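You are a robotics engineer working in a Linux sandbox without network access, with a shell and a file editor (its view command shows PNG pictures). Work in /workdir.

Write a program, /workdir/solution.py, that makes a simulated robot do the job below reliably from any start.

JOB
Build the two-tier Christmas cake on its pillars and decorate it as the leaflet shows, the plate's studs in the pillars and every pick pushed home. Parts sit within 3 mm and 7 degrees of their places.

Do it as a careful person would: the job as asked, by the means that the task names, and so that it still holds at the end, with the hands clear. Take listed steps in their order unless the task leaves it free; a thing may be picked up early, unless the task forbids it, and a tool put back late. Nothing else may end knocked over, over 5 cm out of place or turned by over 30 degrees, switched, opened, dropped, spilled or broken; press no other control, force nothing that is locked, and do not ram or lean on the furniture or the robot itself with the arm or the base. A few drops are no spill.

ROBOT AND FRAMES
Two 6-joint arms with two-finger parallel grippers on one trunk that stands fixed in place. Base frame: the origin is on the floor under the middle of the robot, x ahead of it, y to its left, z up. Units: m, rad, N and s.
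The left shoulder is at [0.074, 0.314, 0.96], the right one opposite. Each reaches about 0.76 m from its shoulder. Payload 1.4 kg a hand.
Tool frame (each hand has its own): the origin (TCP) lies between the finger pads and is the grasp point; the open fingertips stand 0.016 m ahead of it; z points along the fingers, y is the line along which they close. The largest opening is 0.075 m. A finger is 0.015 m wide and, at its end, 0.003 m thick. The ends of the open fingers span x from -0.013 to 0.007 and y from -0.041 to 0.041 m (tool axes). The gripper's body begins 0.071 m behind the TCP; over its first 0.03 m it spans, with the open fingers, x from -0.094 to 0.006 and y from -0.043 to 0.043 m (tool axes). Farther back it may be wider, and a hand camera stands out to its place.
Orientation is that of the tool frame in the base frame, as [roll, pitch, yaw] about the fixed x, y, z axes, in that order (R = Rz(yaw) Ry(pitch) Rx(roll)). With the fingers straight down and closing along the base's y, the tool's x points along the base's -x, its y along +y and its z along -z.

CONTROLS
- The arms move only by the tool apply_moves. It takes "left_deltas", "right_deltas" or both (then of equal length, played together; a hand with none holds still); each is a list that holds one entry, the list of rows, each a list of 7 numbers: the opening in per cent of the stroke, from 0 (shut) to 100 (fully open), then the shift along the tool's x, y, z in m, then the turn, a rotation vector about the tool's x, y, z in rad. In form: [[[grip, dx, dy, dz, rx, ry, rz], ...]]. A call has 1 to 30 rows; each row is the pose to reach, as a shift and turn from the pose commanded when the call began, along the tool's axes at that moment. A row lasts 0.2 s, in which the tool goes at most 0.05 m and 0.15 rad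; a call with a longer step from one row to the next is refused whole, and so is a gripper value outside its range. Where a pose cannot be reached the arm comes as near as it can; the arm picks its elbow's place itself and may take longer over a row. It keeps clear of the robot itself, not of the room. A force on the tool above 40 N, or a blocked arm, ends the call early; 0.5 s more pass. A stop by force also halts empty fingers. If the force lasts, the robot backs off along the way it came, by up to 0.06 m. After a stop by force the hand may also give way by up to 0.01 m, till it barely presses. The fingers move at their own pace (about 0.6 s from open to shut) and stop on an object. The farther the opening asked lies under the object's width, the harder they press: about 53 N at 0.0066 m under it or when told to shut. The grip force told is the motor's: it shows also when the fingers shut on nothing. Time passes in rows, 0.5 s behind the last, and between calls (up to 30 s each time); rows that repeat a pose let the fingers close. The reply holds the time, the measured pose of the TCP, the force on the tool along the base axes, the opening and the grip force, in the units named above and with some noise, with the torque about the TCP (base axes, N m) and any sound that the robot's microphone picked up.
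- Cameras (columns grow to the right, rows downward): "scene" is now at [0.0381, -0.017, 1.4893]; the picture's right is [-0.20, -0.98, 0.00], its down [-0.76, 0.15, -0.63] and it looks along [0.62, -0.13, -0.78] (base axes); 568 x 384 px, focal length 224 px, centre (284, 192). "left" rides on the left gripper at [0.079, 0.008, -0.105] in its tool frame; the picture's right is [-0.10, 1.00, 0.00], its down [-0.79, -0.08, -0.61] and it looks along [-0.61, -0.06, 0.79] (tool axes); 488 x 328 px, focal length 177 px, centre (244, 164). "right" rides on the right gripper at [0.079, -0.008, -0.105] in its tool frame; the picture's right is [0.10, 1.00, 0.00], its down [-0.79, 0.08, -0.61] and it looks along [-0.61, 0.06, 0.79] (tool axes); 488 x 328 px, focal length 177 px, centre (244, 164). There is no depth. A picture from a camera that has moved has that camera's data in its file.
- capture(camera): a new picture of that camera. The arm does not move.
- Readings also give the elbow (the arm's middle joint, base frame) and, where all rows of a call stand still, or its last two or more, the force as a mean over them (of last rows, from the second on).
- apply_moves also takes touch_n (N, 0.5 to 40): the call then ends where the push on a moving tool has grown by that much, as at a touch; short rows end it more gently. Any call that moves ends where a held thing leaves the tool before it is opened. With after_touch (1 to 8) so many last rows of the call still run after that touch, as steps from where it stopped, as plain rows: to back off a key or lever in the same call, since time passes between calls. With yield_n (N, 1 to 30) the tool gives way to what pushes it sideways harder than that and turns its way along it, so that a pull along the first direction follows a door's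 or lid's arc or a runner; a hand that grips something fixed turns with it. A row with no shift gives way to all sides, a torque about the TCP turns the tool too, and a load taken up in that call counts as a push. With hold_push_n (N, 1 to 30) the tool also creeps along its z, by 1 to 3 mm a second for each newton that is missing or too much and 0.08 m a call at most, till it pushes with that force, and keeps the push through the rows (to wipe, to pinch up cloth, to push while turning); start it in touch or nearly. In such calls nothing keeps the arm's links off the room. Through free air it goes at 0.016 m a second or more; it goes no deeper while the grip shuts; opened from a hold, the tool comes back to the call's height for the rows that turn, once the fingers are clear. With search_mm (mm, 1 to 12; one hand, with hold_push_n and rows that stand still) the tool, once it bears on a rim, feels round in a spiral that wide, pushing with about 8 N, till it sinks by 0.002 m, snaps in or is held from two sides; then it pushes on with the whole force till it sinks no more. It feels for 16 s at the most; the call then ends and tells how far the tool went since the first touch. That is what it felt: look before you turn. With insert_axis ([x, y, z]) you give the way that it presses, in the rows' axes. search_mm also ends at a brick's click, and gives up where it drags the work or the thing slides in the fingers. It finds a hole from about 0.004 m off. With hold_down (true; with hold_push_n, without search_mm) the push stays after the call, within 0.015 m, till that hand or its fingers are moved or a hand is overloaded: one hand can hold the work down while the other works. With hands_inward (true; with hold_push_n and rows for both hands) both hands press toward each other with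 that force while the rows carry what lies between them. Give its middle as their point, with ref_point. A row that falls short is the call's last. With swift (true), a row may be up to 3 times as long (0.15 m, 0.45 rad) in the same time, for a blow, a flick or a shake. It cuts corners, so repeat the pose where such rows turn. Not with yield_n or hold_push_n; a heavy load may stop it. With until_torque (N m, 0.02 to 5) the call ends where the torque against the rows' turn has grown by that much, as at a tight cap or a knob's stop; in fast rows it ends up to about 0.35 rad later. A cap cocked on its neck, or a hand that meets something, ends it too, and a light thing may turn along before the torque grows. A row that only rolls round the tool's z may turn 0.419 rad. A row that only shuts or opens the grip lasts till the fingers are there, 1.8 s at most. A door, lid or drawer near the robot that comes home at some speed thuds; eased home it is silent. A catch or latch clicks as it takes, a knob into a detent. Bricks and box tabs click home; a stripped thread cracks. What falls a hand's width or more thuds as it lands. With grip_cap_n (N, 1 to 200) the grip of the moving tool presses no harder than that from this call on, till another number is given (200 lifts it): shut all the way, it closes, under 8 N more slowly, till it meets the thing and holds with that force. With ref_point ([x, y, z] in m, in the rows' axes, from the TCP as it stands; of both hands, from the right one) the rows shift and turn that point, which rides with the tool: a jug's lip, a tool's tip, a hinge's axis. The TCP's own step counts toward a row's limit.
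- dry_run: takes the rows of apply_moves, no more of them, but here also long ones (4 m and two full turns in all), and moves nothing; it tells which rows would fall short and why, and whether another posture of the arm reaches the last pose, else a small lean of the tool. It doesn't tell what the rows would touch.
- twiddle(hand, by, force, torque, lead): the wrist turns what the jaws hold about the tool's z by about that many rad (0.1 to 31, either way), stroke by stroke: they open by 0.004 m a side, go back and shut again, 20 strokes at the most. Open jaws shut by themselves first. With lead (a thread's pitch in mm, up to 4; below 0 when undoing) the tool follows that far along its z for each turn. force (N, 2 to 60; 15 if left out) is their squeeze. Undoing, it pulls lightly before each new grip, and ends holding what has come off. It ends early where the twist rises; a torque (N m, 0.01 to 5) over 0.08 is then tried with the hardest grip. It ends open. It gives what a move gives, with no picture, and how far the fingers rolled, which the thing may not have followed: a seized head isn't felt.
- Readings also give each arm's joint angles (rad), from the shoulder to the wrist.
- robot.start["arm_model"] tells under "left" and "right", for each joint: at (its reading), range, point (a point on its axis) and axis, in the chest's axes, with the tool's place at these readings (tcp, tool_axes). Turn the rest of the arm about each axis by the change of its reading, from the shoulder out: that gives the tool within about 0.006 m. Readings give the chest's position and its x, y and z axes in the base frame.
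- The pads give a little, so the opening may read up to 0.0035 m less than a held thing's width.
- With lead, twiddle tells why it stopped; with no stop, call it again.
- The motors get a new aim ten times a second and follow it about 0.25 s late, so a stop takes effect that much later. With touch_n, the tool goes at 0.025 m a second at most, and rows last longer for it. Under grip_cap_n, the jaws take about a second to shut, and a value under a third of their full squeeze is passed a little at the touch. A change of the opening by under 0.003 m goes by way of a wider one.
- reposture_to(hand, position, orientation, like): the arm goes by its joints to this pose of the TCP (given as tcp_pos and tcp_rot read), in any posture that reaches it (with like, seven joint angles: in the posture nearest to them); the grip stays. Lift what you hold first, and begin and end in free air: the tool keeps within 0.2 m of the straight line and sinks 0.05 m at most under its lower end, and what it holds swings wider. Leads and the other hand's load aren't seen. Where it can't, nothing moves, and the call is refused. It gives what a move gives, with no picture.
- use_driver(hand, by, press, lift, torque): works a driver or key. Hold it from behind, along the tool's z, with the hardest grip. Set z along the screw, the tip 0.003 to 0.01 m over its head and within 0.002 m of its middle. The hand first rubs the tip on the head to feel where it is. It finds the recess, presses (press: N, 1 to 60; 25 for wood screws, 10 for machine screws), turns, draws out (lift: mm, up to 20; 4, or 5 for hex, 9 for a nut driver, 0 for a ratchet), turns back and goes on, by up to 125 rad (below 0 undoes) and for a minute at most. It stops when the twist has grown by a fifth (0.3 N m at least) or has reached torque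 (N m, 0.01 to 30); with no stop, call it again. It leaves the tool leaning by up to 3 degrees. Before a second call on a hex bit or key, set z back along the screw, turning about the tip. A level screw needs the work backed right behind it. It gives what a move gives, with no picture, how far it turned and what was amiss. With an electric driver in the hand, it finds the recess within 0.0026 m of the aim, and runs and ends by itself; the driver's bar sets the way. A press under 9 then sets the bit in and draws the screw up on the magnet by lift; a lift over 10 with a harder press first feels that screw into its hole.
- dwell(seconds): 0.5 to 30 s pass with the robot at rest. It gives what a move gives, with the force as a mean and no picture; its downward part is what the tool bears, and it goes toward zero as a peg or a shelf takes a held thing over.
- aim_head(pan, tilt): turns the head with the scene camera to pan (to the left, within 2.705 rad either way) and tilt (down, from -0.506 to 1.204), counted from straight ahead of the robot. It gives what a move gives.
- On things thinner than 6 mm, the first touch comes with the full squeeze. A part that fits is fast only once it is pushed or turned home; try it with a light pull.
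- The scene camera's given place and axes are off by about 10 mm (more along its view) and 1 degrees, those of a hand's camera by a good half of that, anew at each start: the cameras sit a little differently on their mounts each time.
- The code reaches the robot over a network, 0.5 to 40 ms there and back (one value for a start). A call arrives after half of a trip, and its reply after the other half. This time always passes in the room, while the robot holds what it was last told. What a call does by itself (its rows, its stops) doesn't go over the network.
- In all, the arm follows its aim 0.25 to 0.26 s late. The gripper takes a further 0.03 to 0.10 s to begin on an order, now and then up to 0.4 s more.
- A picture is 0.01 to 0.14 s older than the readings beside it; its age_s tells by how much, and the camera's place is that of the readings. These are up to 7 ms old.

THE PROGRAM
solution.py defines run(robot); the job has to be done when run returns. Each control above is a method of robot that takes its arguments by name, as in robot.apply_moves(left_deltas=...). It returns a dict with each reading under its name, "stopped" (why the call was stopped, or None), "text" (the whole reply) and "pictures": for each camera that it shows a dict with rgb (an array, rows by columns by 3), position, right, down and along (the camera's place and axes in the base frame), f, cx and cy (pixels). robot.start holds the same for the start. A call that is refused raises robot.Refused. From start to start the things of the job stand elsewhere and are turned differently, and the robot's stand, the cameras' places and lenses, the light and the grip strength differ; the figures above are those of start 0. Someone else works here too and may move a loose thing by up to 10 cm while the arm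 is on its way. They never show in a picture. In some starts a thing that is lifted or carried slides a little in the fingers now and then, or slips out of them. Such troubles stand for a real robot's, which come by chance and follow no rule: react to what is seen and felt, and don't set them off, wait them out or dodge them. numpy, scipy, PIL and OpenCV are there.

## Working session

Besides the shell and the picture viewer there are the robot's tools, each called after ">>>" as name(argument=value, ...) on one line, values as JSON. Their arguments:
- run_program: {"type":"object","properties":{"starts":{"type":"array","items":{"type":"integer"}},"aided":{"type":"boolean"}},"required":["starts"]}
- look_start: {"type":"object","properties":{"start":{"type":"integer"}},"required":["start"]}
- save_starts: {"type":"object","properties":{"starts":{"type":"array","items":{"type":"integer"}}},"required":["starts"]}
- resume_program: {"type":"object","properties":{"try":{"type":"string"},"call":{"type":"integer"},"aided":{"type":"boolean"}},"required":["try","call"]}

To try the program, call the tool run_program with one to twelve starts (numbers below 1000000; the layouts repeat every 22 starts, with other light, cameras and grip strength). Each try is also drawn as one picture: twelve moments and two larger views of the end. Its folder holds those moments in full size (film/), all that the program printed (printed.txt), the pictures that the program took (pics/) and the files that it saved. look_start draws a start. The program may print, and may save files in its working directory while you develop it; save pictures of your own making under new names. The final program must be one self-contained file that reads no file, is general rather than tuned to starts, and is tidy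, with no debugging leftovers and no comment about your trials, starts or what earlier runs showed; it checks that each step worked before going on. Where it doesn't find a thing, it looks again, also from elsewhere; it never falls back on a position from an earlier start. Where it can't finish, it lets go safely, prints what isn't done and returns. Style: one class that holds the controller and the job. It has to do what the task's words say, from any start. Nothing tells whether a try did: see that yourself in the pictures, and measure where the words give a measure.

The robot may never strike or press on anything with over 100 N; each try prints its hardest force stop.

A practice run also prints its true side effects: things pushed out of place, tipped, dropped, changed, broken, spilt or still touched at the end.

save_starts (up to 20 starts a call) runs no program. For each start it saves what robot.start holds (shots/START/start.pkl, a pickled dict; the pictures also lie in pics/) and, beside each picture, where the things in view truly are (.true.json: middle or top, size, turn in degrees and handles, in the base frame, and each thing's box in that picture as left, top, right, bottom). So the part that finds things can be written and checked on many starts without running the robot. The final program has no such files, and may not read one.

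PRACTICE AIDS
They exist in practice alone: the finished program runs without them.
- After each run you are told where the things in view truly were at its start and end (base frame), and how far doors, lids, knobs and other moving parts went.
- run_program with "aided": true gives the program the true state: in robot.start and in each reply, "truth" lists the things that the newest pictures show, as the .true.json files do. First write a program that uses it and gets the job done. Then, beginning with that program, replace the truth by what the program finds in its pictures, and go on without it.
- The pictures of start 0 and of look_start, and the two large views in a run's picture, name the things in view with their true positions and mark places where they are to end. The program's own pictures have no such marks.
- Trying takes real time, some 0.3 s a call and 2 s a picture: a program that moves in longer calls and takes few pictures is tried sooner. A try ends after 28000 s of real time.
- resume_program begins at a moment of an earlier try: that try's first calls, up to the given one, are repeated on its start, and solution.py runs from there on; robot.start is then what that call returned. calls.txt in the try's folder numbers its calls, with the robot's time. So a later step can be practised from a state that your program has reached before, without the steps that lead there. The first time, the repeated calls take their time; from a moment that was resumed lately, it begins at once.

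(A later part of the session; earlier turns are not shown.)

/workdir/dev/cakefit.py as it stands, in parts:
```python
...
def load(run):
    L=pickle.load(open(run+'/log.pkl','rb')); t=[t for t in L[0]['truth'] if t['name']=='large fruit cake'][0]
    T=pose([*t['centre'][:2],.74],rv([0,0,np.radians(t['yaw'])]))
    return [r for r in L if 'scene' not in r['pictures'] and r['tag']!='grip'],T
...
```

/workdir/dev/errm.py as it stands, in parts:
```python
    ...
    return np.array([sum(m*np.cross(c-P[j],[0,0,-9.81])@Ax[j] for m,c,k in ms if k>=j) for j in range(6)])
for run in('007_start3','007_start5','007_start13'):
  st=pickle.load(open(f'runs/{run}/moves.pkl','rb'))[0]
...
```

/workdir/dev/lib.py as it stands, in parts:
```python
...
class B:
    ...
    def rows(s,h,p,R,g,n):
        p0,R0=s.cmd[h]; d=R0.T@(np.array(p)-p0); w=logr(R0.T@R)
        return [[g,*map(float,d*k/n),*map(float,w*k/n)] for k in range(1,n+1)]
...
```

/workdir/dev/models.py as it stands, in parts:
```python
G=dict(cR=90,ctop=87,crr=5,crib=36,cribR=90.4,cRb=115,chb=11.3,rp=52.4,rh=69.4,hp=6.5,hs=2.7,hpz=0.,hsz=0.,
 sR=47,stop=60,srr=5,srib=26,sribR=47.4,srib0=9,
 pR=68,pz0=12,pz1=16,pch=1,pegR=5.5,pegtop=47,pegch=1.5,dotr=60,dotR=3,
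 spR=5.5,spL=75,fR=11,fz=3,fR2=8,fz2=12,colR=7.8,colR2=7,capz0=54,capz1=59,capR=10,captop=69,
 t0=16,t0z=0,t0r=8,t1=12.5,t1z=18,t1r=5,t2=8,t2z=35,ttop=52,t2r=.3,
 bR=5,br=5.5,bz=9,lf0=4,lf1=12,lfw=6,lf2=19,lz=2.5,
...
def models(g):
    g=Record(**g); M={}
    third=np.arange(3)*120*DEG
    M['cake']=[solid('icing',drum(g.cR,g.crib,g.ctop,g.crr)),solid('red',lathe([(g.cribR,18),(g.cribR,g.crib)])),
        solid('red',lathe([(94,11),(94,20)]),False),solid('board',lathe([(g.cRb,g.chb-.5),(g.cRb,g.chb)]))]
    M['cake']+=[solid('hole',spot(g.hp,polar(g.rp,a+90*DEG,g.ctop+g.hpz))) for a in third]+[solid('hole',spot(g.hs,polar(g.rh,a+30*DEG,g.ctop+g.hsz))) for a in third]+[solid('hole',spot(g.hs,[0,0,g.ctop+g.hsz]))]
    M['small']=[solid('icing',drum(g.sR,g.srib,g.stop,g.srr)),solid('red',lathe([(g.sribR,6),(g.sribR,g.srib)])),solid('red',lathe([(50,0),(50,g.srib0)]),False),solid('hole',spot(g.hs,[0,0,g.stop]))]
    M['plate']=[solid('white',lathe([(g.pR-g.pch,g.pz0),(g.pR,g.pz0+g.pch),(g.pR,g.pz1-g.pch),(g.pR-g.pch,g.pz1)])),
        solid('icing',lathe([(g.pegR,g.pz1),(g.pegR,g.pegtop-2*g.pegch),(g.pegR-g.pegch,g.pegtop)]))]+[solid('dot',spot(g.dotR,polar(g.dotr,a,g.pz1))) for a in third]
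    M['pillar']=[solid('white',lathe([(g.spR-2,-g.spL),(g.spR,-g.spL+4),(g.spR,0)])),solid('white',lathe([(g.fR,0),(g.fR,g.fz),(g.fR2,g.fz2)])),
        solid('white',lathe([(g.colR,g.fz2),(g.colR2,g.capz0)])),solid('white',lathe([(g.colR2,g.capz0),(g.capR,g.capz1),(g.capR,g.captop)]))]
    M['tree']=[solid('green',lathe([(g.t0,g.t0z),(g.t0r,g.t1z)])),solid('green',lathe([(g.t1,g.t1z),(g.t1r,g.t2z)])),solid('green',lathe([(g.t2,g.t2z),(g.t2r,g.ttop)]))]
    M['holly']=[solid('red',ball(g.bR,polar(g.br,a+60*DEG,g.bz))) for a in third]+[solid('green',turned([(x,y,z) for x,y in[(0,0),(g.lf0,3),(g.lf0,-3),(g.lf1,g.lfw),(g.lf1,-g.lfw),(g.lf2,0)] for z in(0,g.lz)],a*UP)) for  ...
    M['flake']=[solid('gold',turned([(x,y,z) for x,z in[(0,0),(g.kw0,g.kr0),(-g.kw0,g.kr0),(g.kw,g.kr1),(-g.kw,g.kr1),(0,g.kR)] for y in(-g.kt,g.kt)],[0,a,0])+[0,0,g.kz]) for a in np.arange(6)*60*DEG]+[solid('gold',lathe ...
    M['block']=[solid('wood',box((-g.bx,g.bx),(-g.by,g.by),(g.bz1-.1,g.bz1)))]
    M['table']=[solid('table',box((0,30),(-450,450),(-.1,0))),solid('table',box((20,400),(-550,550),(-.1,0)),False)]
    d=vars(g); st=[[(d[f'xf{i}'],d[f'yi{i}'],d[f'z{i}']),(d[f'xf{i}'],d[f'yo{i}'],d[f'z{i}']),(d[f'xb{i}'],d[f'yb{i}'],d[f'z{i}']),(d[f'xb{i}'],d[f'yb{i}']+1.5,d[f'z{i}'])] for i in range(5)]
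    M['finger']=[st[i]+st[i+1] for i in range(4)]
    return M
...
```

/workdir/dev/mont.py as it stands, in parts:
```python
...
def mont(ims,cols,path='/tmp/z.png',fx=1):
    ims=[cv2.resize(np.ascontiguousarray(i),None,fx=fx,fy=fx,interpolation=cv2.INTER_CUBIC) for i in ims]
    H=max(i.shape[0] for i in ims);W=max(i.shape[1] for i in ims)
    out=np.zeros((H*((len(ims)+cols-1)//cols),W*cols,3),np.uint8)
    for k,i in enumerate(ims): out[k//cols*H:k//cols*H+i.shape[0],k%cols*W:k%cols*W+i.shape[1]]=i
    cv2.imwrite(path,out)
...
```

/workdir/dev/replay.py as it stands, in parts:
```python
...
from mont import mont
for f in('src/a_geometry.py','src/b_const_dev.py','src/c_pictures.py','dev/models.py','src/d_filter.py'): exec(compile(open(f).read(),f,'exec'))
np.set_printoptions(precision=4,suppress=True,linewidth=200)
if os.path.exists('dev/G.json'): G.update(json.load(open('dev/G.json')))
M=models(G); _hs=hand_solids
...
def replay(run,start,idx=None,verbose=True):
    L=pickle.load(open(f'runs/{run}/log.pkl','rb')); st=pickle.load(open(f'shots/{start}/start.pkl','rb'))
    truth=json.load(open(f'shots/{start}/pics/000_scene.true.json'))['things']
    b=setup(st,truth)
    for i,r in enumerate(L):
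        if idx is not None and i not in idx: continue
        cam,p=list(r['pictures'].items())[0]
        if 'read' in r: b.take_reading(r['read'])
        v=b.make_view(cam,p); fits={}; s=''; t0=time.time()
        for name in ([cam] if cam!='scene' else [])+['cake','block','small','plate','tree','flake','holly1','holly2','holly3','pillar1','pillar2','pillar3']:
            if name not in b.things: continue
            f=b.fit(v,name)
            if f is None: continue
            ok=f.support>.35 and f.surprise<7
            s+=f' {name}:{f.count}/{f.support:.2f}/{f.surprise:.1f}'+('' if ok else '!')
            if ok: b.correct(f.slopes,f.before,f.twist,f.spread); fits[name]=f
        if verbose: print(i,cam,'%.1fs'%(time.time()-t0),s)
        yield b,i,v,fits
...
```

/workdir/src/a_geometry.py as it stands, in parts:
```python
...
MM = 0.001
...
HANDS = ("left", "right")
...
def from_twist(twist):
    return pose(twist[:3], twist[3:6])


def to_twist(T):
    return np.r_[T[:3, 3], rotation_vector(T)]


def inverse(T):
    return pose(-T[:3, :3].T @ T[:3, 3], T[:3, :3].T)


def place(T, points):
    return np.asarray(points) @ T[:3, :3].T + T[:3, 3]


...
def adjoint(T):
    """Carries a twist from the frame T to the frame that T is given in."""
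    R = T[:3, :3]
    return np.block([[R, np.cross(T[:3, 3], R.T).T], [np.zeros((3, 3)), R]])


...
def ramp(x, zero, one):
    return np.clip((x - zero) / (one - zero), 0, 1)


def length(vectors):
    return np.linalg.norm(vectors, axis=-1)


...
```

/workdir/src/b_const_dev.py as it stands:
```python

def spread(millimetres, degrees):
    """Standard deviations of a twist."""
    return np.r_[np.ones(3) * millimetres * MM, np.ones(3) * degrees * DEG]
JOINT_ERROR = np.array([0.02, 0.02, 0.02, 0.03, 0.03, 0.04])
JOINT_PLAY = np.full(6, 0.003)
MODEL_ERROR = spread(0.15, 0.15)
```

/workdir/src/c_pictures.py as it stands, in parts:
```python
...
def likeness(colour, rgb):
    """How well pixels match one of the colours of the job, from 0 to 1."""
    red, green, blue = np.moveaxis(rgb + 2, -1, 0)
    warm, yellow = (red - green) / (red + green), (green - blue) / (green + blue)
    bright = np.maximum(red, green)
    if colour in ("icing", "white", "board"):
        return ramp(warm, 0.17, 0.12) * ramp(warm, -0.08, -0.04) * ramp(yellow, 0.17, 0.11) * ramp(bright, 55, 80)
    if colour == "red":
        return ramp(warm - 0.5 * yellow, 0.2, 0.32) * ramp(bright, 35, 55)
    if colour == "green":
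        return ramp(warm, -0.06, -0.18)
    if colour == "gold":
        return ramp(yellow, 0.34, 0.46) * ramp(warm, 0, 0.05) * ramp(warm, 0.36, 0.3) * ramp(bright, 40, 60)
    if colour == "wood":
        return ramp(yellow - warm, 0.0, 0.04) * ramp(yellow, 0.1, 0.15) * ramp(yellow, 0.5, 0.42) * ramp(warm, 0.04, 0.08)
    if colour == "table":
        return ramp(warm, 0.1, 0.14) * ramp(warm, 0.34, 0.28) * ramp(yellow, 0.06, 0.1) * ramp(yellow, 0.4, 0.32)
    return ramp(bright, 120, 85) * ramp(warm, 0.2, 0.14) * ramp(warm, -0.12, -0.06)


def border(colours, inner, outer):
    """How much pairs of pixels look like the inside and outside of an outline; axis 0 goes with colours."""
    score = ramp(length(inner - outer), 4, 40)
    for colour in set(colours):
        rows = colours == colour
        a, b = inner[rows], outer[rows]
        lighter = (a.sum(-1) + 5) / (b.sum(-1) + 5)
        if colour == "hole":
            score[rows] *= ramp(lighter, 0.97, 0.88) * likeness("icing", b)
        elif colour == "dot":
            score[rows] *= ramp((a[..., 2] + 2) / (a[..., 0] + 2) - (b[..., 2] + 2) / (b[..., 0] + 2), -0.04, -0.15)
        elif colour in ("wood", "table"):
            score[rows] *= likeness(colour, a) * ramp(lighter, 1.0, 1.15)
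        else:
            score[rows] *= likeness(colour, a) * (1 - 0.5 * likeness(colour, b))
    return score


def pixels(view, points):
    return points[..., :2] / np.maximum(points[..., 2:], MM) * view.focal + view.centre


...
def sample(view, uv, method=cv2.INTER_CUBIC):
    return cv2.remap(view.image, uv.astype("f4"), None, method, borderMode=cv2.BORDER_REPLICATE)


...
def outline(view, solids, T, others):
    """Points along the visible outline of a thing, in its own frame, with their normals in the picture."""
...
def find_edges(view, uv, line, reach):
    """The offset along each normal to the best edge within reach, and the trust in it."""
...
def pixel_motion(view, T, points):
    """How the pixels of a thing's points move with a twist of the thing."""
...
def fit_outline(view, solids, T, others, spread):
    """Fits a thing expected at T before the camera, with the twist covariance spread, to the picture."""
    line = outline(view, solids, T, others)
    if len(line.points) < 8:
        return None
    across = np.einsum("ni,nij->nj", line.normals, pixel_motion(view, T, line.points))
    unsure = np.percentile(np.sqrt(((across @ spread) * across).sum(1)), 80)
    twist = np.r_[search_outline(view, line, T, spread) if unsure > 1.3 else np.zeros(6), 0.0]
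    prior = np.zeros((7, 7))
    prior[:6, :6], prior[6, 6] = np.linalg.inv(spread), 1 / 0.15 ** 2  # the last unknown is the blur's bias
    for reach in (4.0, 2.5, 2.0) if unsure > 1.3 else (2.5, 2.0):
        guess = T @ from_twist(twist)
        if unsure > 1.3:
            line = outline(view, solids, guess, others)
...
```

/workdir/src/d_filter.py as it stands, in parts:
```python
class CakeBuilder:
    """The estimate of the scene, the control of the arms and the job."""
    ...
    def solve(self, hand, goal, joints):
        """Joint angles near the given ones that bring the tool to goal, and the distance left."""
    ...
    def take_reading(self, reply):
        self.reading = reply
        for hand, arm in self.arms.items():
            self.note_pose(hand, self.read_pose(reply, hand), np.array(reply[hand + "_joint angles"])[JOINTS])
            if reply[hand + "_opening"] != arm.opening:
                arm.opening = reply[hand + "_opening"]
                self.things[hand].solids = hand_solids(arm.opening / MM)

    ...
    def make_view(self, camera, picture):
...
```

View /tmp/z.png

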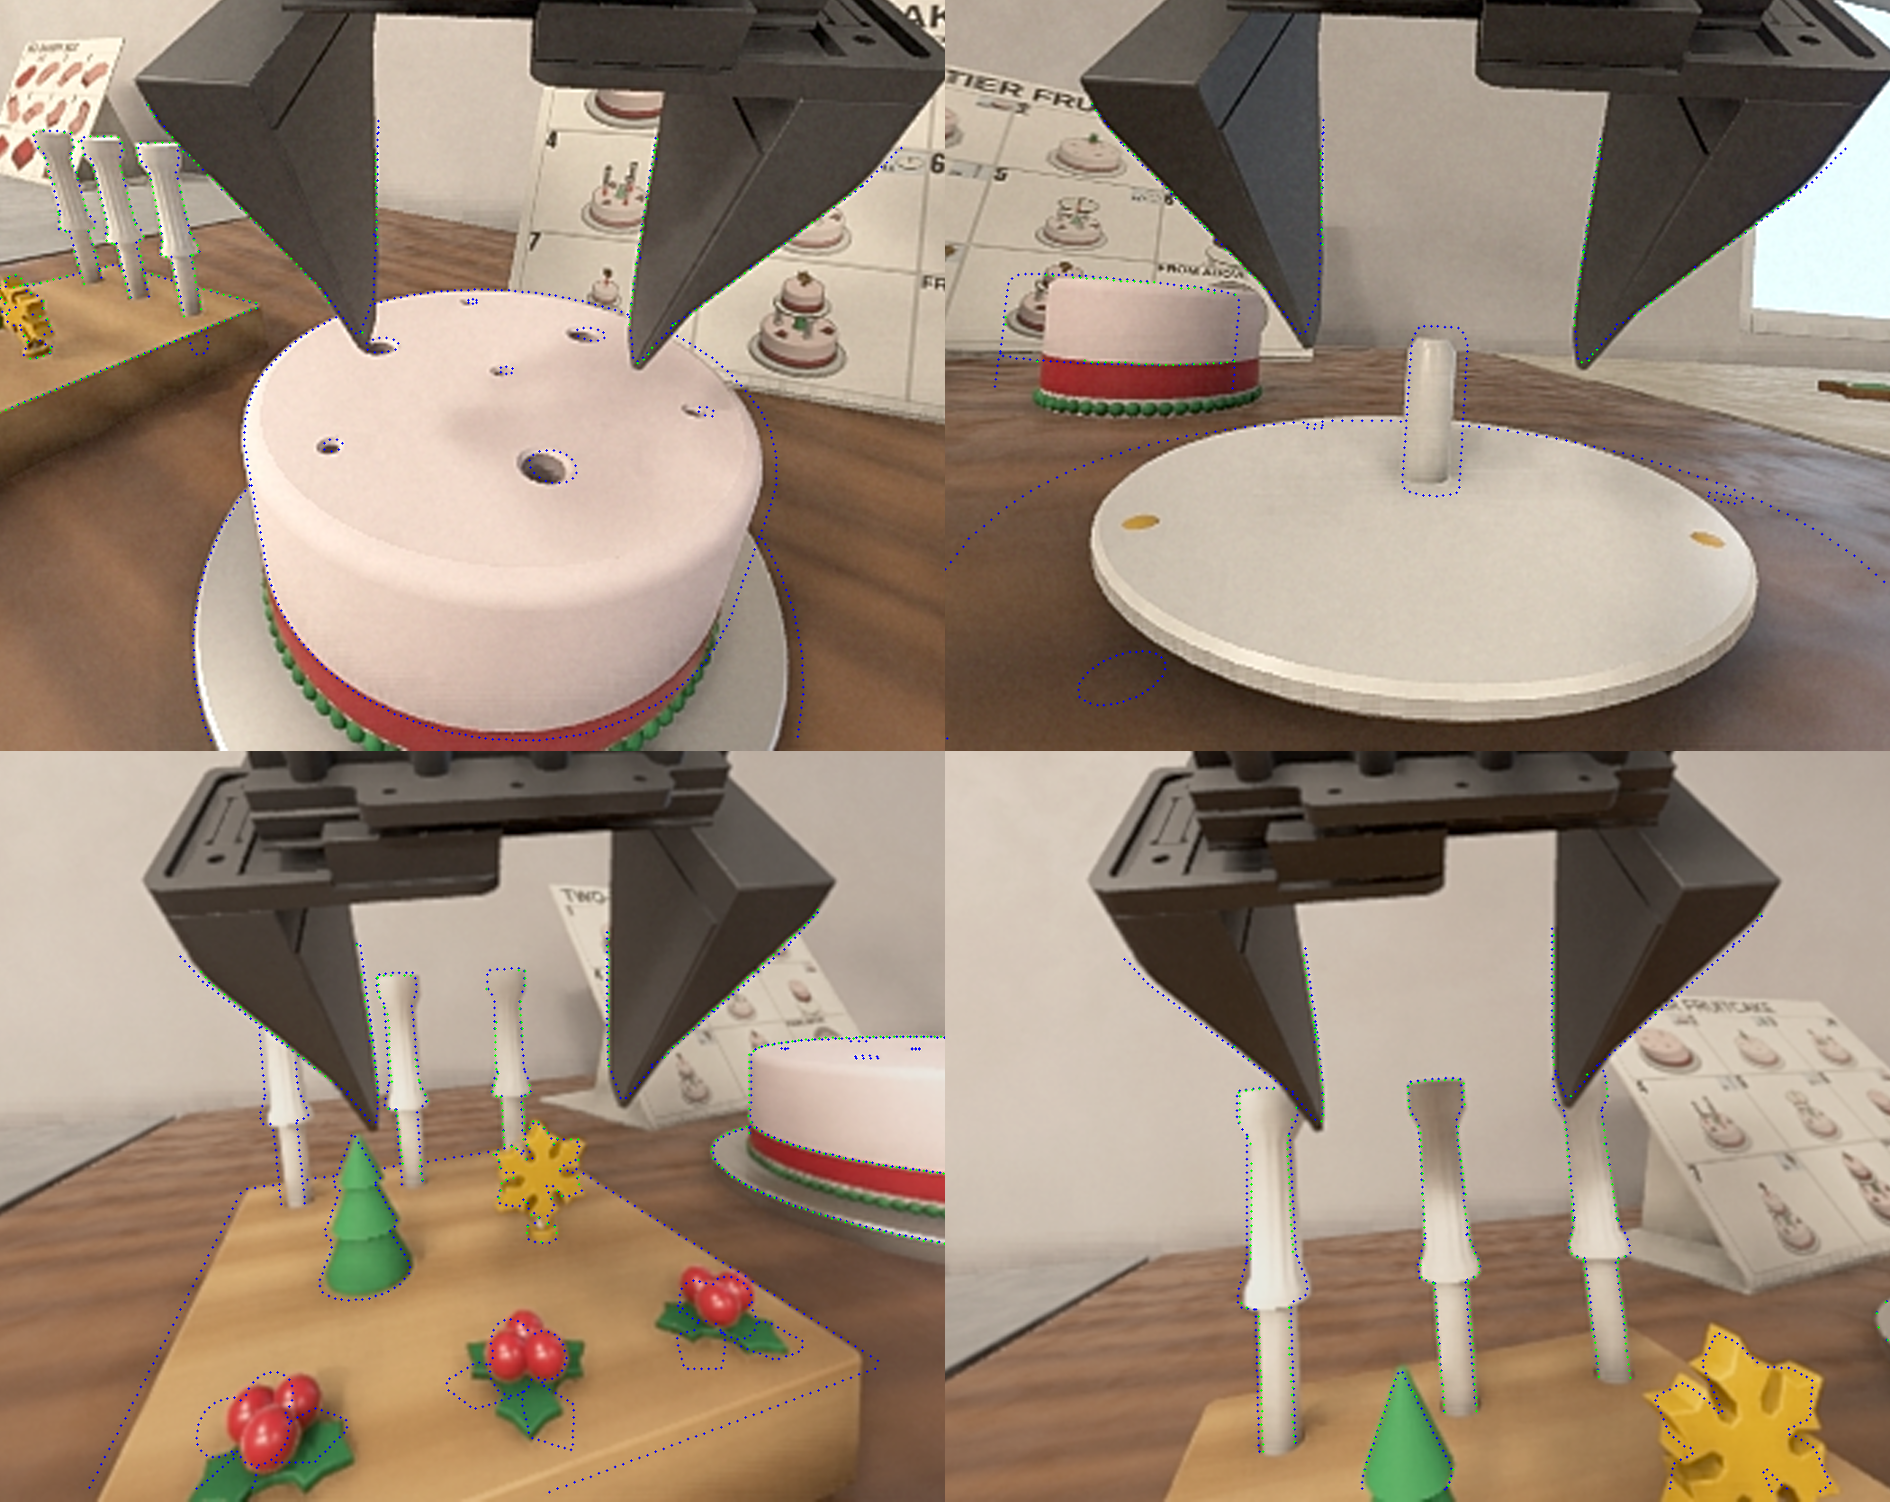

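```bash
cd /workdir; cat > dev/bundle.py <<'E'
exec(open('dev/replay.py').read().split("if __name__")[0])
_solid=solid
def light(colour,points,traced=True): return Record(points=np.asarray(points,float)*MM)
def light_models(g):
    global solid
    solid=light
    try: return models(g)
    finally: solid=_solid
def light_hand(Mx,op):
    global solid
    solid=light
    try: return _hs(Mx,op)
    finally: solid=_solid
def dist(solids,view,T,idx,tgt):
    out=np.zeros(len(idx))
    for i in np.unique(idx):
        uv=pixels(view,place(T,solids[i].points)); h=cv2.convexHull(uv.astype('f4'),returnPoints=False)[:,0]
        a=uv[h]; e=np.roll(a,-1,0)-a; L=length(e); k=L>1e-4; n=np.c_[e[k,1],-e[k,0]]/L[k,None]
        out[idx==i]=(tgt[idx==i]@n.T-(a[k]*n).sum(1)).max(1)
    return out
E
cat > dev/fingerfit.py <<'E'
exec(open('dev/bundle.py').read())
obs=[]; mounts={}
for s in range(20):
    st=pickle.load(open(f'shots/{s}/start.pkl','rb')); b=CakeBuilder(Record(start=st))
    for h in HANDS:
        mounts[s,h]=[b.arms[h].mount,b.arms[h].mount.copy()]
        obs.append(((s,h),b.make_view(h,st['pictures'][h]),st[h+'_opening']))
    for run in {3:['007_start3'],5:['007_start5','009_start5'],13:['007_start13']}.get(s,[]):
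        L=pickle.load(open(f'runs/{run}/log.pkl','rb'))
        for i,r in enumerate(L):
            if r['tag']=='grip' or (i%15==3 and 'scene' not in r['pictures'] and r['tag']!='hand'):
                h,p=list(r['pictures'].items())[0]; obs.append(((s,h),b.make_view(h,p),r['read'][h+'_opening']))
keys=[f'{a}{i}' for i in range(5) for a in('xf','xb','yo','yb')]+['z0','z1','z2','z3']
G0=dict(G); sig={k:(3 if k[:2] in('xb','yo') or k[0]=='z' else 1.5) for k in keys}
groups=list(mounts); n=len(keys); S=spread((5,5,7),.7)
for it in range(8):
    Mx=models(G); Ls=[light_models({**G,k:G[k]+.05}) for k in keys]
    H=np.zeros((n+6*len(groups),)*2); gq=np.zeros(len(H)); sup=[]; R=[]
    for key,v,op in obs:
        M0,Mt=mounts[key]; T=inverse(Mt); sol=_hs(Mx,op)
        if it==0:
            A=adjoint(M0); f=fit_outline(v,sol,inverse(M0),[],A@np.diag(S**2)@A.T)
            Mt=mounts[key][1]=inverse(inverse(M0)@from_twist(f.twist)); T=inverse(Mt)
        line=outline(v,sol,T,[]); uv=pixels(v,place(T,line.points)); off,w=find_edges(v,uv,line,5 if it<2 else 2.5); tgt=uv+off[:,None]*line.normals
        r=dist(sol,v,T,line.solids,tgt); sc=[2,1.5,1,.6,.4,.3,.3,.3][it]; w=w/(1+(r/sc)**2)/.5**2; sup.append((abs(r)<.5).mean()); R.append(r)
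        J=np.zeros((len(r),len(H)))
        for j,Lm in enumerate(Ls): J[:,j]=(dist(light_hand(Lm,op),v,T,line.solids,tgt)-r)/.05
        c=n+6*groups.index(key)
        J[:,c:c+6]=np.einsum('ni,nij->nj',line.normals,pixel_motion(v,T,line.points))@adjoint(Mt)
        H+=J.T@(J*w[:,None]); gq+=J.T@(w*r)
    for j,k in enumerate(keys): H[j,j]+=1/sig[k]**2; gq[j]+=(G[k]-G0[k])/sig[k]**2
    for j,key in enumerate(groups):
        c=np.arange(6)+n+6*j; H[c,c]+=1/S**2; gq[c]+=to_twist(inverse(mounts[key][0])@mounts[key][1])/S**2
    d=-np.linalg.solve(H,gq)
    for j,k in enumerate(keys): G[k]+=d[j]
    for j,key in enumerate(groups): mounts[key][1]=mounts[key][1]@from_twist(d[n+6*j:n+6*j+6])
    print(it,np.mean(sup),np.min(sup),np.median(abs(np.concatenate(R))))
sd=np.sqrt(np.diag(np.linalg.inv(H)))
print(' '.join(f'{k}={G[k]:.1f}±{sd[j]:.1f}' for j,k in enumerate(keys)))
E=np.array([to_twist(inverse(a)@b) for a,b in mounts.values()])*1e3; np.set_printoptions(precision=1)
print(E.mean(0),E.std(0))
for k in mounts:
    if k[0] in(3,5,13): print(k,E[groups.index(k)],sd[n+6*groups.index(k):][:6]*1e3)
json.dump(G,open('dev/G.json','w'))
E
time python3 dev/fingerfit.py; python3 dev/errm.py | grep -A1 " 0 cost"
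```

```text
0 0.5043571329091252 0.06428571428571428 0.4816367551531755
1 0.4639520944640819 0.0 0.5118923829675168
2 0.5328900395693562 0.02666666666666667 0.38986480979826865
3 0.5534884905955948 0.056338028169014086 0.3605795055506036
4 0.5751766581833361 0.06569343065693431 0.327838733765077
5 0.5856882223032909 0.06944444444444445 0.3091381490057046
6 0.593869412612122 0.050359712230215826 0.29117491095446724
7 0.6088826569507041 0.02857142857142857 0.27656584976898557
xf0=8.5±0.2 xb0=-2.5±0.3 yo0=2.8±0.1 yb0=-0.1±0.1 xf1=6.4±0.2 xb1=-17.0±0.2 yo1=6.9±0.1 yb1=-0.0±0.0 xf2=8.2±0.2 xb2=-34.8±0.3 yo2=12.3±0.1 yb2=1.3±0.1 xf3=8.6±0.2 xb3=-54.0±2.8 yo3=22.4±0.1 yb3=0.9±0.2 xf4=11.4±0.2 xb4=-62.0±3.0 yo4=22.5±0.1 yb4=3.0±1.5 z0=19.3±0.2 z1=2.2±0.2 z2=-17.7±0.2 z3=-42.1±0.2
[ 0.2 -4.1  1.4 -2.3 -1.   0.3] [ 3.2  3.5  6.  17.8  6.6  6.8]
(3, 'left') [-0.4 -4.2 -5.4 63.8 -9.1 -8.8] [0.3 0.4 0.3 3.7 1.8 1.7]
(3, 'right') [-1.5 -3.6 -4.8  5.4  7.5  0.6] [0.2 0.3 0.2 2.5 1.4 0.9]
(5, 'left') [  6.7  -2.9  -5.6 -14.9  -4.8   7. ] [0.2 0.2 0.2 2.  1.1 0.6]
(5, 'right') [  7.1  -7.8   5.8 -18.3  -7.6   4.8] [0.1 0.2 0.2 1.9 0.9 0.5]
(13, 'left') [-3.1 -1.6 -6.9 50.6  4.4 -9.9] [0.5 0.6 0.5 5.3 3.1 3.5]
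(13, 'right') [ -1.3  -4.9  -7.3  54.8 -21.8  10.6] [0.4 0.6 0.5 4.7 2.8 2.5]
007_start3 left 0 cost 367 rms mm [1.2 1.5 1.1] mrad [2.2 3.5 8.1]
     off [-10.9   5.    6.8  10.7  -8.5  34.8] mount [-2.3 -1.1 -6.2 -1.2  7.2 -0.6]
--
007_start3 right 0 cost 425 rms mm [1.2 1.4 0.8] mrad [5.6 5.2 6.8]
     off [-3.6  4.2 15.5 15.8  2.1 -3.5] mount [ -0.1   4.  -10.1  -1.4  -0.1  -1.1]
--
007_start5 left 0 cost 305 rms mm [1.  1.2 1. ] mrad [4.1 3.6 5.7]
     off [ -1.    6.3   2.4 -24.   -5.3   4.9] mount [  2.7   6.  -11.1  -7.5  13.8   4.7]
--
007_start5 right 0 cost 241 rms mm [0.6 1.  0.6] mrad [2.8 3.  8.5]
     off [ -4.4   1.3   3.7 -20.3  -9.6   9.4] mount [  6.6  -0.    1.4 -12.2  -4.6  -4.2]
--
007_start13 left 0 cost 445 rms mm [1.3 1.5 1.2] mrad [3.  4.4 7.5]
     off [ 12.9  -3.   23.1 -37.9  21.2 -67.1] mount [  1.1   4.9  -0.7   3.2 -13.7   0.2]
--
007_start13 right 0 cost 871 rms mm [3.4 2.5 5.2] mrad [ 7.5 11.9  9.1]
     off [ -6.4   0.7  24.1 -40.6 -27.7 -18.3] mount [-3.   2.8 -5.8  7.7  1.7 -1.6]
real	0m19.721s
user	0m36.013s
sys	0m1.124s
```

```bash
cd /workdir; cat >> dev/fingerfit.py <<'E'
ims=[]
for key,v,op in [o for o in obs if o[0] in((3,'left'),(5,'right'),(13,'right'))][::4][:6]:
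    T=inverse(mounts[key][1]); line=outline(v,_hs(models(G),op),T,[]); uv=pixels(v,place(T,line.points)); off,w=find_edges(v,uv,line,2.5); k=4
    im=cv2.resize((255*(v.image/255)**.7)[...,::-1].astype('u1'),None,fx=k,fy=k,interpolation=cv2.INTER_CUBIC)
    for u,o,n_,w_ in zip(uv,off,line.normals,w):
        cv2.circle(im,tuple(((u+.5)*k).astype(int)),1,(255,0,0),-1)
        if w_>.3: cv2.circle(im,tuple(((u+o*n_+.5)*k).astype(int)),1,(0,255,0),-1)
    ims.append(im[120*k:245*k,100*k:390*k])
mont(ims,2,'/tmp/z.png',.75)
E
rm dev/G.json; python3 dev/fingerfit.py >/dev/null
```

```text
(no output)
```

View /tmp/z.png

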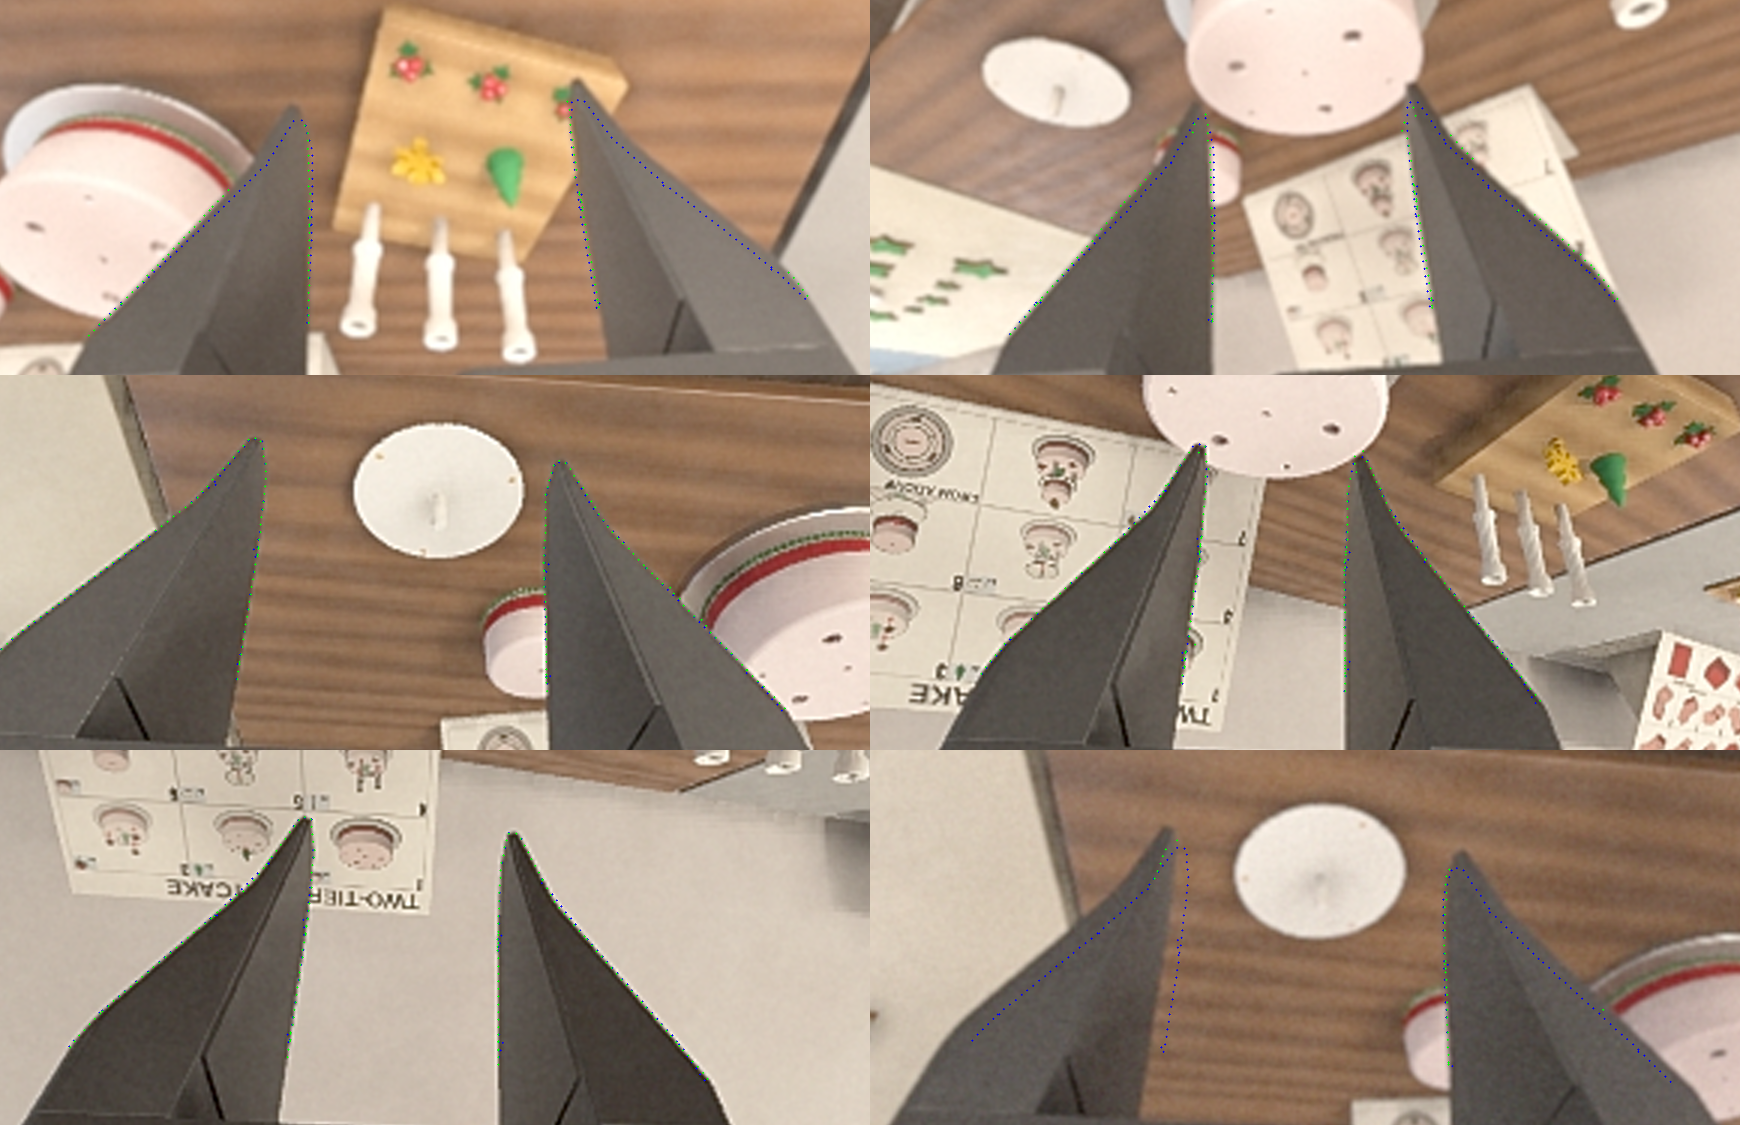

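```bash
cd /workdir; python3 - <<'E'
s=open('dev/fingerfit.py').read()
s=s.replace("""        if it==0:
            A=adjoint(M0); f=fit_outline(v,sol,inverse(M0),[],A@np.diag(S**2)@A.T)
            Mt=mounts[key][1]=inverse(inverse(M0)@from_twist(f.twist)); T=inverse(Mt)
""","""        if it in(0,2,4):
            A=adjoint(M0); f=fit_outline(v,sol,inverse(M0),[],A@np.diag(S**2)@A.T)
            if f.support>bests.get((it,key),0):
                bests[it,key]=f.support; Mt=mounts[key][1]=inverse(inverse(M0)@from_twist(f.twist)); T=inverse(Mt)
            if it==4 and f.support<.7: print('low',key,op,f.support)
""").replace("obs=[];","bests={}; obs=[];").replace("for it in range(8)","for it in range(10)").replace("[2,1.5,1,.6,.4,.3,.3,.3][it]","[1,.6,.6,.5,.4,.3,.3,.3,.3,.3][it]").replace("5 if it<2 else 2.5","2.5")
s=s.replace("G0=dict(G);","G0=dict(G); G0.update(z0=16,xf0=7,xf1=7,xf2=7,xf3=7,xf4=7);")
open('dev/fingerfit.py','w').write(s)
E
python3 dev/fingerfit.py
```

```text
0 0.7199579603948839 0.056338028169014086 0.2401887774438194
1 0.7480873384973639 0.07142857142857142 0.19107770173573613
2 0.7355967758865187 0.0410958904109589 0.22641935943664748
3 0.7518319023095873 0.06666666666666667 0.1856378987352656
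low (5, 'left') 0.0 0.49088284
low (14, 'left') 0.0749 0.34986627
low (14, 'right') 0.0749 0.0
4 0.7451792700987467 0.04477611940298507 0.2143013179264983
5 0.7591747469144653 0.033707865168539325 0.168551176778152
6 0.7679527211116303 0.043478260869565216 0.1565695702975205
7 0.7769190791167437 0.014925373134328358 0.15175189077091034
8 0.7783357730295326 0.030303030303030304 0.1487930416986103
9 0.7812985757336758 0.029411764705882353 0.1461157277177989
xf0=7.8±0.1 xb0=-2.8±0.3 yo0=2.7±0.1 yb0=-0.0±0.0 xf1=7.2±0.2 xb1=-13.8±0.2 yo1=5.0±0.1 yb1=-0.1±0.0 xf2=8.1±0.1 xb2=-30.9±0.2 yo2=8.7±0.1 yb2=1.0±0.0 xf3=8.1±0.2 xb3=-52.7±2.5 yo3=20.6±0.1 yb3=2.2±0.6 xf4=8.9±0.2 xb4=-62.0±3.0 yo4=23.3±0.2 yb4=3.0±1.5 z0=15.9±0.2 z1=3.9±0.2 z2=-14.7±0.2 z3=-42.5±0.1
[ 0.2 -1.  -0.3 -1.1 -0.3  0.4] [3.3 3.7 5.7 5.5 4.4 6.7]
(3, 'left') [-1.2 -7.1 -5.1 -4.2  1.5  9.7] [0.2 0.3 0.2 2.1 1.3 0.8]
(3, 'right') [-1.1 -0.6 -7.4  3.   4.2  0. ] [0.2 0.3 0.2 2.1 1.4 0.8]
(5, 'left') [ 6.5  0.7 -8.1 -8.8 -2.9  7.8] [0.2 0.3 0.2 1.9 1.1 0.6]
(5, 'right') [  7.5  -4.1   3.4 -11.7 -11.    6.5] [0.1 0.2 0.2 1.8 0.9 0.6]
(13, 'left') [ -2.9  -2.8   3.8  -0.7   2.4 -16.6] [0.2 0.2 0.2 1.9 1.1 0.7]
(13, 'right') [-3.6 -5.4 -0.5  4.7  1.7  1.5] [0.2 0.3 0.2 2.1 1.3 0.8]
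```

```bash
cd /workdir; cat >> dev/fingerfit.py <<'E'
import matplotlib; matplotlib.use('Agg')
E
python3 - <<'E'
s=open('/workdir/dev/fingerfit.py').read()
s=s[:s.index('ims=[]')]+'''
Mx=models(G); rows=[]
for key,v,op in obs:
    T=inverse(mounts[key][1]); line=outline(v,_hs(Mx,op),T,[]); uv=pixels(v,place(T,line.points)); off,w=find_edges(v,uv,line,2.5)
    P=line.points/MM; k=w>.3
    rows.append(np.c_[np.sign(P[:,1]),abs(P[:,1])-op*500,P[:,0],P[:,2],off,np.full(len(P),op),np.full(len(P),key[1]=='left')][k])
    if np.mean((abs(off)<.5)&k)<.6: print(key,op,'%.2f %.2f'%(np.mean((abs(off)<.5)&k),k.mean()),np.median(sample(v,(uv-3*line.normals)[None])[0],0),np.median(sample(v,(uv+3*line.normals)[None])[0],0))
R=np.vstack(rows); np.set_printoptions(precision=2)
for hand in(1,0):
  for sg in(-1,1):
    for outer in(1,0):
        k=(R[:,0]==sg)&((R[:,2]>5)==outer)&(R[:,6]==hand)&(R[:,5]>.03)
        print(hand,sg,outer,np.array([np.median(R[k&(abs(R[:,3]-z)<2),4]) if (k&(abs(R[:,3]-z)<2)).any() else np.nan for z in range(14,-50,-4)]))
'''
open('/workdir/dev/fingerfit.py','w').write(s)
E
python3 dev/fingerfit.py | tail -42
```

```text
0 0.7856168194506539 0.0273972602739726 0.1974292322924427
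1 0.748808567819046 0.031746031746031744 0.1840894371207611
2 0.7986210937287127 0.04285714285714286 0.18670919536528885
3 0.8032822456272065 0.056338028169014086 0.14649420976250838
low (5, 'left') 0.0 0.42921275
low (14, 'left') 0.0749 0.36482695
low (14, 'right') 0.0749 0.00089465507
4 0.8006468189687453 0.031746031746031744 0.16540156304405684
5 0.8022545107442706 0.03225806451612903 0.13951198756448946
6 0.8029737085044469 0.03546099290780142 0.13251608608416632
7 0.799247659966034 0.03546099290780142 0.13239409028923887
8 0.7994212825203845 0.03278688524590164 0.13199891894561944
9 0.7956979904357714 0.04918032786885246 0.13435778021518985
xf0=7.5±0.1 xb0=-2.8±0.3 yo0=2.5±0.1 yb0=0.0±0.1 xf1=7.4±0.2 xb1=-10.3±0.2 yo1=4.1±0.1 yb1=-0.0±0.0 xf2=7.7±0.2 xb2=-26.0±0.2 yo2=7.1±0.1 yb2=0.5±0.0 xf3=8.1±0.2 xb3=-53.3±2.4 yo3=18.9±0.1 yb3=3.5±0.6 xf4=8.0±0.3 xb4=-62.0±3.0 yo4=22.9±0.3 yb4=2.7±1.5 z0=12.1±0.2 z1=5.1±0.2 z2=-13.8±0.2 z3=-42.9±0.2
[ 0.1  1.  -3.1 -3.5 -0.4  0.7] [3.4 3.8 5.7 5.5 4.2 6.7]
(3, 'left') [-1.1 -4.9 -8.1 -6.9  1.6 10.2] [0.2 0.3 0.2 2.3 1.4 0.9]
(3, 'right') [ -1.2   1.5 -10.4  -0.2   4.6  -0.8] [0.2 0.3 0.2 2.3 1.5 0.9]
(5, 'left') [  6.5   2.8 -11.  -12.3  -2.7   8.5] [0.2 0.3 0.2 2.1 1.2 0.6]
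(5, 'right') [  7.5  -1.9   0.5 -14.9 -11.2   6.1] [0.1 0.3 0.2 2.  1.  0.6]
(13, 'left') [ -2.9  -0.6   0.8  -3.8   2.2 -16. ] [0.2 0.3 0.2 2.1 1.2 0.7]
(13, 'right') [-3.8 -3.2 -3.4  2.6  2.6  0.4] [0.2 0.3 0.2 2.2 1.3 0.8]
(3, 'left') 0.0 0.07 0.97 [57.  48.4 40.4] [133.2 104.1  87. ]
(3, 'right') 0.0 0.03 1.00 [39.4 33.3 28.2] [176.1 161.3 141.4]
(5, 'left') 0.0 0.07 1.00 [55.1 45.9 38.8] [152.  130.5 113.5]
(5, 'right') 0.0 0.04 0.96 [41.3 34.6 29.2] [162.8 147.7 130.5]
(5, 'left') 0.0 0.05 0.95 [38.5 31.7 27. ] [62.7 56.2 50.9]
(5, 'right') 0.0 0.03 0.97 [33.6 25.9 19. ] [197.  179.2 159.8]
(13, 'left') 0.0 0.14 0.95 [43.3 36.9 31.5] [141.2 123.1 107.7]
(13, 'right') 0.0 0.04 1.00 [46.8 38.9 33.9] [140.2 118.3 103. ]
(14, 'left') 0.0749 0.33 0.49 [109.7 100.3  92.5] [141.3 126.6 115.1]
(14, 'right') 0.0749 0.00 0.00 [133.6 125.6 117.6] [166.2 124.9 103.1]
1 -1 1 [-0.05  0.17  0.18  0.09  0.1   0.08  0.11  0.15 -0.01 -0.07 -0.05 -0.05 -0.03 -0.01  0.03  0.03]
1 -1 0 [ 0.06  0.09  0.04 -0.03  0.1   0.07  0.04  0.07 -0.06   nan   nan   nan   nan   nan   nan   nan]
1 1 1 [-0.06 -0.05 -0.03 -0.13 -0.04 -0.02  0.04  0.08 -0.11 -0.08 -0.07 -0.03 -0.02  0.03  0.05  0.01]
1 1 0 [ 0.01 -0.    0.09 -0.04  0.07  0.01 -0.06 -0.    0.03   nan   nan   nan   nan   nan   nan   nan]
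0 -1 1 [-0.12  0.12  0.09  0.01  0.07  0.11  0.14  0.18 -0.04 -0.02 -0.05 -0.06 -0.04 -0.    0.05  0.01]
0 -1 0 [ 0.03  0.02  0.13 -0.02  0.11  0.11 -0.02  0.04  0.06   nan   nan   nan   nan   nan   nan   nan]
0 1 1 [-0.03 -0.03 -0.   -0.07 -0.02  0.04  0.1   0.14 -0.03 -0.03  0.01  0.01 -0.04  0.05  0.04 -0.01]
0 1 0 [ 0.01 -0.01  0.01 -0.07  0.12  0.05 -0.02  0.02  0.03   nan   nan   nan   nan   nan   nan   nan]
```

```bash
cd /workdir; python3 - <<'E'
s=open('src/c_pictures.py').read()
s=s.replace("return ramp(bright, 120, 85) * ramp(warm, 0.2, 0.14) * ramp(warm, -0.12, -0.06)","return ramp(bright, 190, 150) * ramp(warm, 0.2, 0.13) * ramp(warm, -0.12, -0.06)")
s=s.replace("""        elif colour in ("wood", "table"):""","""        elif colour == "dark":
            score[rows] *= likeness(colour, a) * np.maximum(ramp(lighter, 1.0, 0.85), 1 - likeness(colour, b))
        elif colour in ("wood", "table"):""")
open('src/c_pictures.py','w').write(s)
s=open('dev/fingerfit.py').read()
s=s.replace("groups=list(mounts);","obs=[o for o in obs if o[2]>.005]; sig.update(z0=.01,xf0=.3,xf1=.3,xf2=.5,xf3=.5,xf4=.5); groups=list(mounts);")
open('dev/fingerfit.py','w').write(s)
import json
G=json.load(open('dev/G.json'))
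for i in range(4): G[f'z{i}']+=3.9
G['z4']=-50
json.dump(G,open('dev/G.json','w'))
E
python3 dev/fingerfit.py | tail -22
```

```text
5 0.8657150601242365 0.5928571428571429 0.14825715868826705
6 0.8656398036191107 0.6214285714285714 0.14285674690847827
7 0.8620211992855406 0.6231884057971014 0.14221925288056525
8 0.8548696125388779 0.6086956521739131 0.14461946486831323
9 0.8555584779806403 0.5869565217391305 0.14480163901711762
xf0=6.6±0.1 xb0=-3.1±0.5 yo0=2.5±0.1 yb0=0.1±0.1 xf1=5.9±0.1 xb1=-7.7±0.2 yo1=3.9±0.1 yb1=0.2±0.0 xf2=6.5±0.1 xb2=-24.3±0.2 yo2=7.1±0.1 yb2=0.2±0.0 xf3=7.1±0.1 xb3=-56.5±1.5 yo3=17.8±0.1 yb3=4.2±0.3 xf4=7.2±0.2 xb4=-61.9±3.0 yo4=23.6±0.2 yb4=1.9±1.2 z0=16.0±0.0 z1=13.7±0.2 z2=-8.5±0.1 z3=-36.1±0.1
[ 0.1 -0.2 -0.4 -3.2  0.1  0.2] [3.4 3.6 5.9 5.4 4.5 6.6]
(3, 'left') [-0.9 -6.3 -5.  -5.   0.7 10.6] [0.2 0.3 0.2 2.1 1.3 0.8]
(3, 'right') [-1.3 -0.1 -7.2  0.4  4.9 -0.5] [0.2 0.3 0.2 2.2 1.5 0.9]
(5, 'left') [  6.8   1.3  -7.8 -11.   -4.1   8.9] [0.2 0.3 0.2 2.  1.2 0.7]
(5, 'right') [  7.4  -3.4   3.6 -13.3 -10.7   6.2] [0.1 0.2 0.1 1.9 1.  0.6]
(13, 'left') [ -2.8  -2.1   4.   -1.9   2.1 -16.1] [0.2 0.2 0.1 2.  1.2 0.6]
(13, 'right') [-4.  -4.7 -0.3  3.7  3.6  0.4] [0.2 0.3 0.2 2.1 1.3 0.8]
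(5, 'left') 0.0251 0.56 0.82 [42.  35.4 31.3] [73.9 66.6 61.6]
1 -1 1 [ 0.21  0.09  0.1   0.2   0.25  0.33  0.2  -0.06 -0.06 -0.07 -0.05 -0.01 -0.01  0.03  0.04 -0.03]
1 -1 0 [ 0.13 -0.14  0.05  0.15  0.14  0.05  0.05 -0.    0.03   nan   nan   nan   nan   nan   nan   nan]
1 1 1 [-0.05 -0.2  -0.12  0.01  0.1   0.19  0.01 -0.2  -0.13 -0.09 -0.06 -0.02  0.05  0.08  0.06 -0.04]
1 1 0 [ 0.04 -0.09  0.02  0.11  0.   -0.17 -0.06 -0.02  0.08   nan   nan   nan   nan   nan   nan   nan]
0 -1 1 [-0.   -0.11  0.02  0.1   0.2   0.33  0.2  -0.1  -0.1  -0.09 -0.1  -0.04  0.01  0.08  0.06 -0.05]
0 -1 0 [ 0.11 -0.03  0.05  0.14  0.08 -0.07 -0.03 -0.01  0.14   nan   nan   nan   nan   nan   nan   nan]
0 1 1 [-0.01 -0.06  0.02  0.09  0.2   0.3   0.14 -0.05 -0.04 -0.01 -0.02 -0.03  0.04  0.07  0.   -0.  ]
0 1 0 [ 0.08 -0.13 -0.01  0.2   0.12 -0.02  0.03 -0.    0.15   nan   nan   nan   nan   nan   nan   nan]
```

```bash
cd /workdir; python3 - <<'E'
import json,numpy as np
G=json.load(open('dev/G.json'))
for i,(z,xb,yi,yo) in enumerate([(16,-4,0,2.5),(6,-13,0,4.5),(-6,-23,0,7),(-20,-38,1,12),(-38,-55,2.5,19.5),(-50,-62,3,23)]):
    G.update({f'z{i}':z,f'xf{i}':7,f'xb{i}':xb,f'yi{i}':yi,f'yo{i}':yo,f'yb{i}':yi})
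json.dump(G,open('dev/G.json','w'))
s=open('dev/models.py').read().replace("for i in range(5)]\n","for i in range(6)]\n").replace("st[i+1] for i in range(4)","st[i+1] for i in range(5)")
open('dev/models.py','w').write(s)
s=open('dev/fingerfit.py').read().replace("for i in range(5) for a in('xf','xb','yo','yb')]+['z0','z1','z2','z3']","for i in range(6) for a in('xf','xb','yo','yb')]").replace("xf4=7)","xf4=7,xf5=7)").replace("xf4=.5)","xf4=.5,xf5=.5)")
open('dev/fingerfit.py','w').write(s)
E
python3 dev/fingerfit.py | tail -22
```

```text
5 0.8423988942347643 0.5547945205479452 0.1559706479245051
6 0.8425418729336758 0.5524475524475524 0.1493003368301089
7 0.8402732894682577 0.5655172413793104 0.15010219811119896
8 0.8362301985462693 0.5555555555555556 0.14929459987905602
9 0.8344669120641045 0.5734265734265734 0.14898993074388045
xf0=5.7±0.1 xb0=-5.6±0.4 yo0=3.1±0.1 yb0=0.9±0.1 xf1=7.2±0.1 xb1=-9.4±0.2 yo1=4.2±0.1 yb1=-0.3±0.0 xf2=6.5±0.1 xb2=-20.3±0.2 yo2=6.5±0.1 yb2=0.1±0.0 xf3=7.7±0.1 xb3=-33.4±0.4 yo3=9.9±0.1 yb3=1.2±0.1 xf4=7.4±0.1 xb4=-55.0±3.0 yo4=17.9±0.1 yb4=2.5±1.5 xf5=7.6±0.2 xb5=-62.0±3.0 yo5=22.7±0.2 yb5=2.5±1.4
[ 0.1  0.6 -2.  -4.8 -0.1  0.3] [3.4 3.6 5.9 5.4 4.7 6.4]
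(3, 'left') [-1.1 -5.6 -6.6 -7.   1.3 10.1] [0.2 0.3 0.1 2.1 1.4 0.9]
(3, 'right') [-1.3  0.7 -8.8 -1.2  5.1 -0.5] [0.2 0.3 0.1 2.2 1.5 0.9]
(5, 'left') [  6.6   2.   -9.5 -13.6  -3.5   8.4] [0.2 0.3 0.1 1.9 1.2 0.6]
(5, 'right') [  7.5  -2.7   1.9 -15.8 -11.3   6.2] [0.1 0.2 0.1 1.9 1.  0.6]
(13, 'left') [ -2.7  -1.4   2.3  -4.3   1.7 -15.6] [0.2 0.2 0.1 2.  1.2 0.7]
(13, 'right') [-3.9 -4.  -1.9  1.   3.1  0.7] [0.2 0.3 0.1 2.1 1.3 0.8]
(5, 'left') 0.0251 0.51 0.82 [42.2 35.6 31.7] [75.5 68.9 62.6]
1 -1 1 [ 0.39  0.13  0.07  0.12  0.31  0.4  -0.05 -0.29 -0.08  0.03 -0.01 -0.   -0.02 -0.01  0.03  0.01]
1 -1 0 [-0.03  0.01  0.14  0.07  0.08  0.32  0.01  0.03 -0.06   nan   nan   nan   nan   nan   nan   nan]
1 1 1 [-0.14 -0.07 -0.08 -0.09  0.08  0.17 -0.33 -0.5  -0.11  0.05  0.03  0.01 -0.02 -0.02 -0.03  0.01]
1 1 0 [-0.04  0.02  0.02 -0.07 -0.    0.02 -0.1  -0.04  0.04  0.78   nan   nan   nan   nan   nan   nan]
0 -1 1 [ 0.09  0.    0.04  0.04  0.18  0.32 -0.25 -0.41  0.01  0.11  0.04 -0.   -0.03 -0.02  0.    0.02]
0 -1 0 [ 0.15  0.09  0.25 -0.01  0.06  0.16 -0.07 -0.01  0.02  1.17   nan   nan   nan   nan   nan   nan]
0 1 1 [ 0.06  0.02 -0.07 -0.01  0.15  0.33 -0.17 -0.35 -0.04  0.08  0.07  0.03 -0.01  0.04 -0.03  0.02]
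0 1 0 [-0.12 -0.01  0.13  0.07  0.16  0.1   0.02 -0.01  0.06   nan   nan   nan   nan   nan   nan   nan]
```

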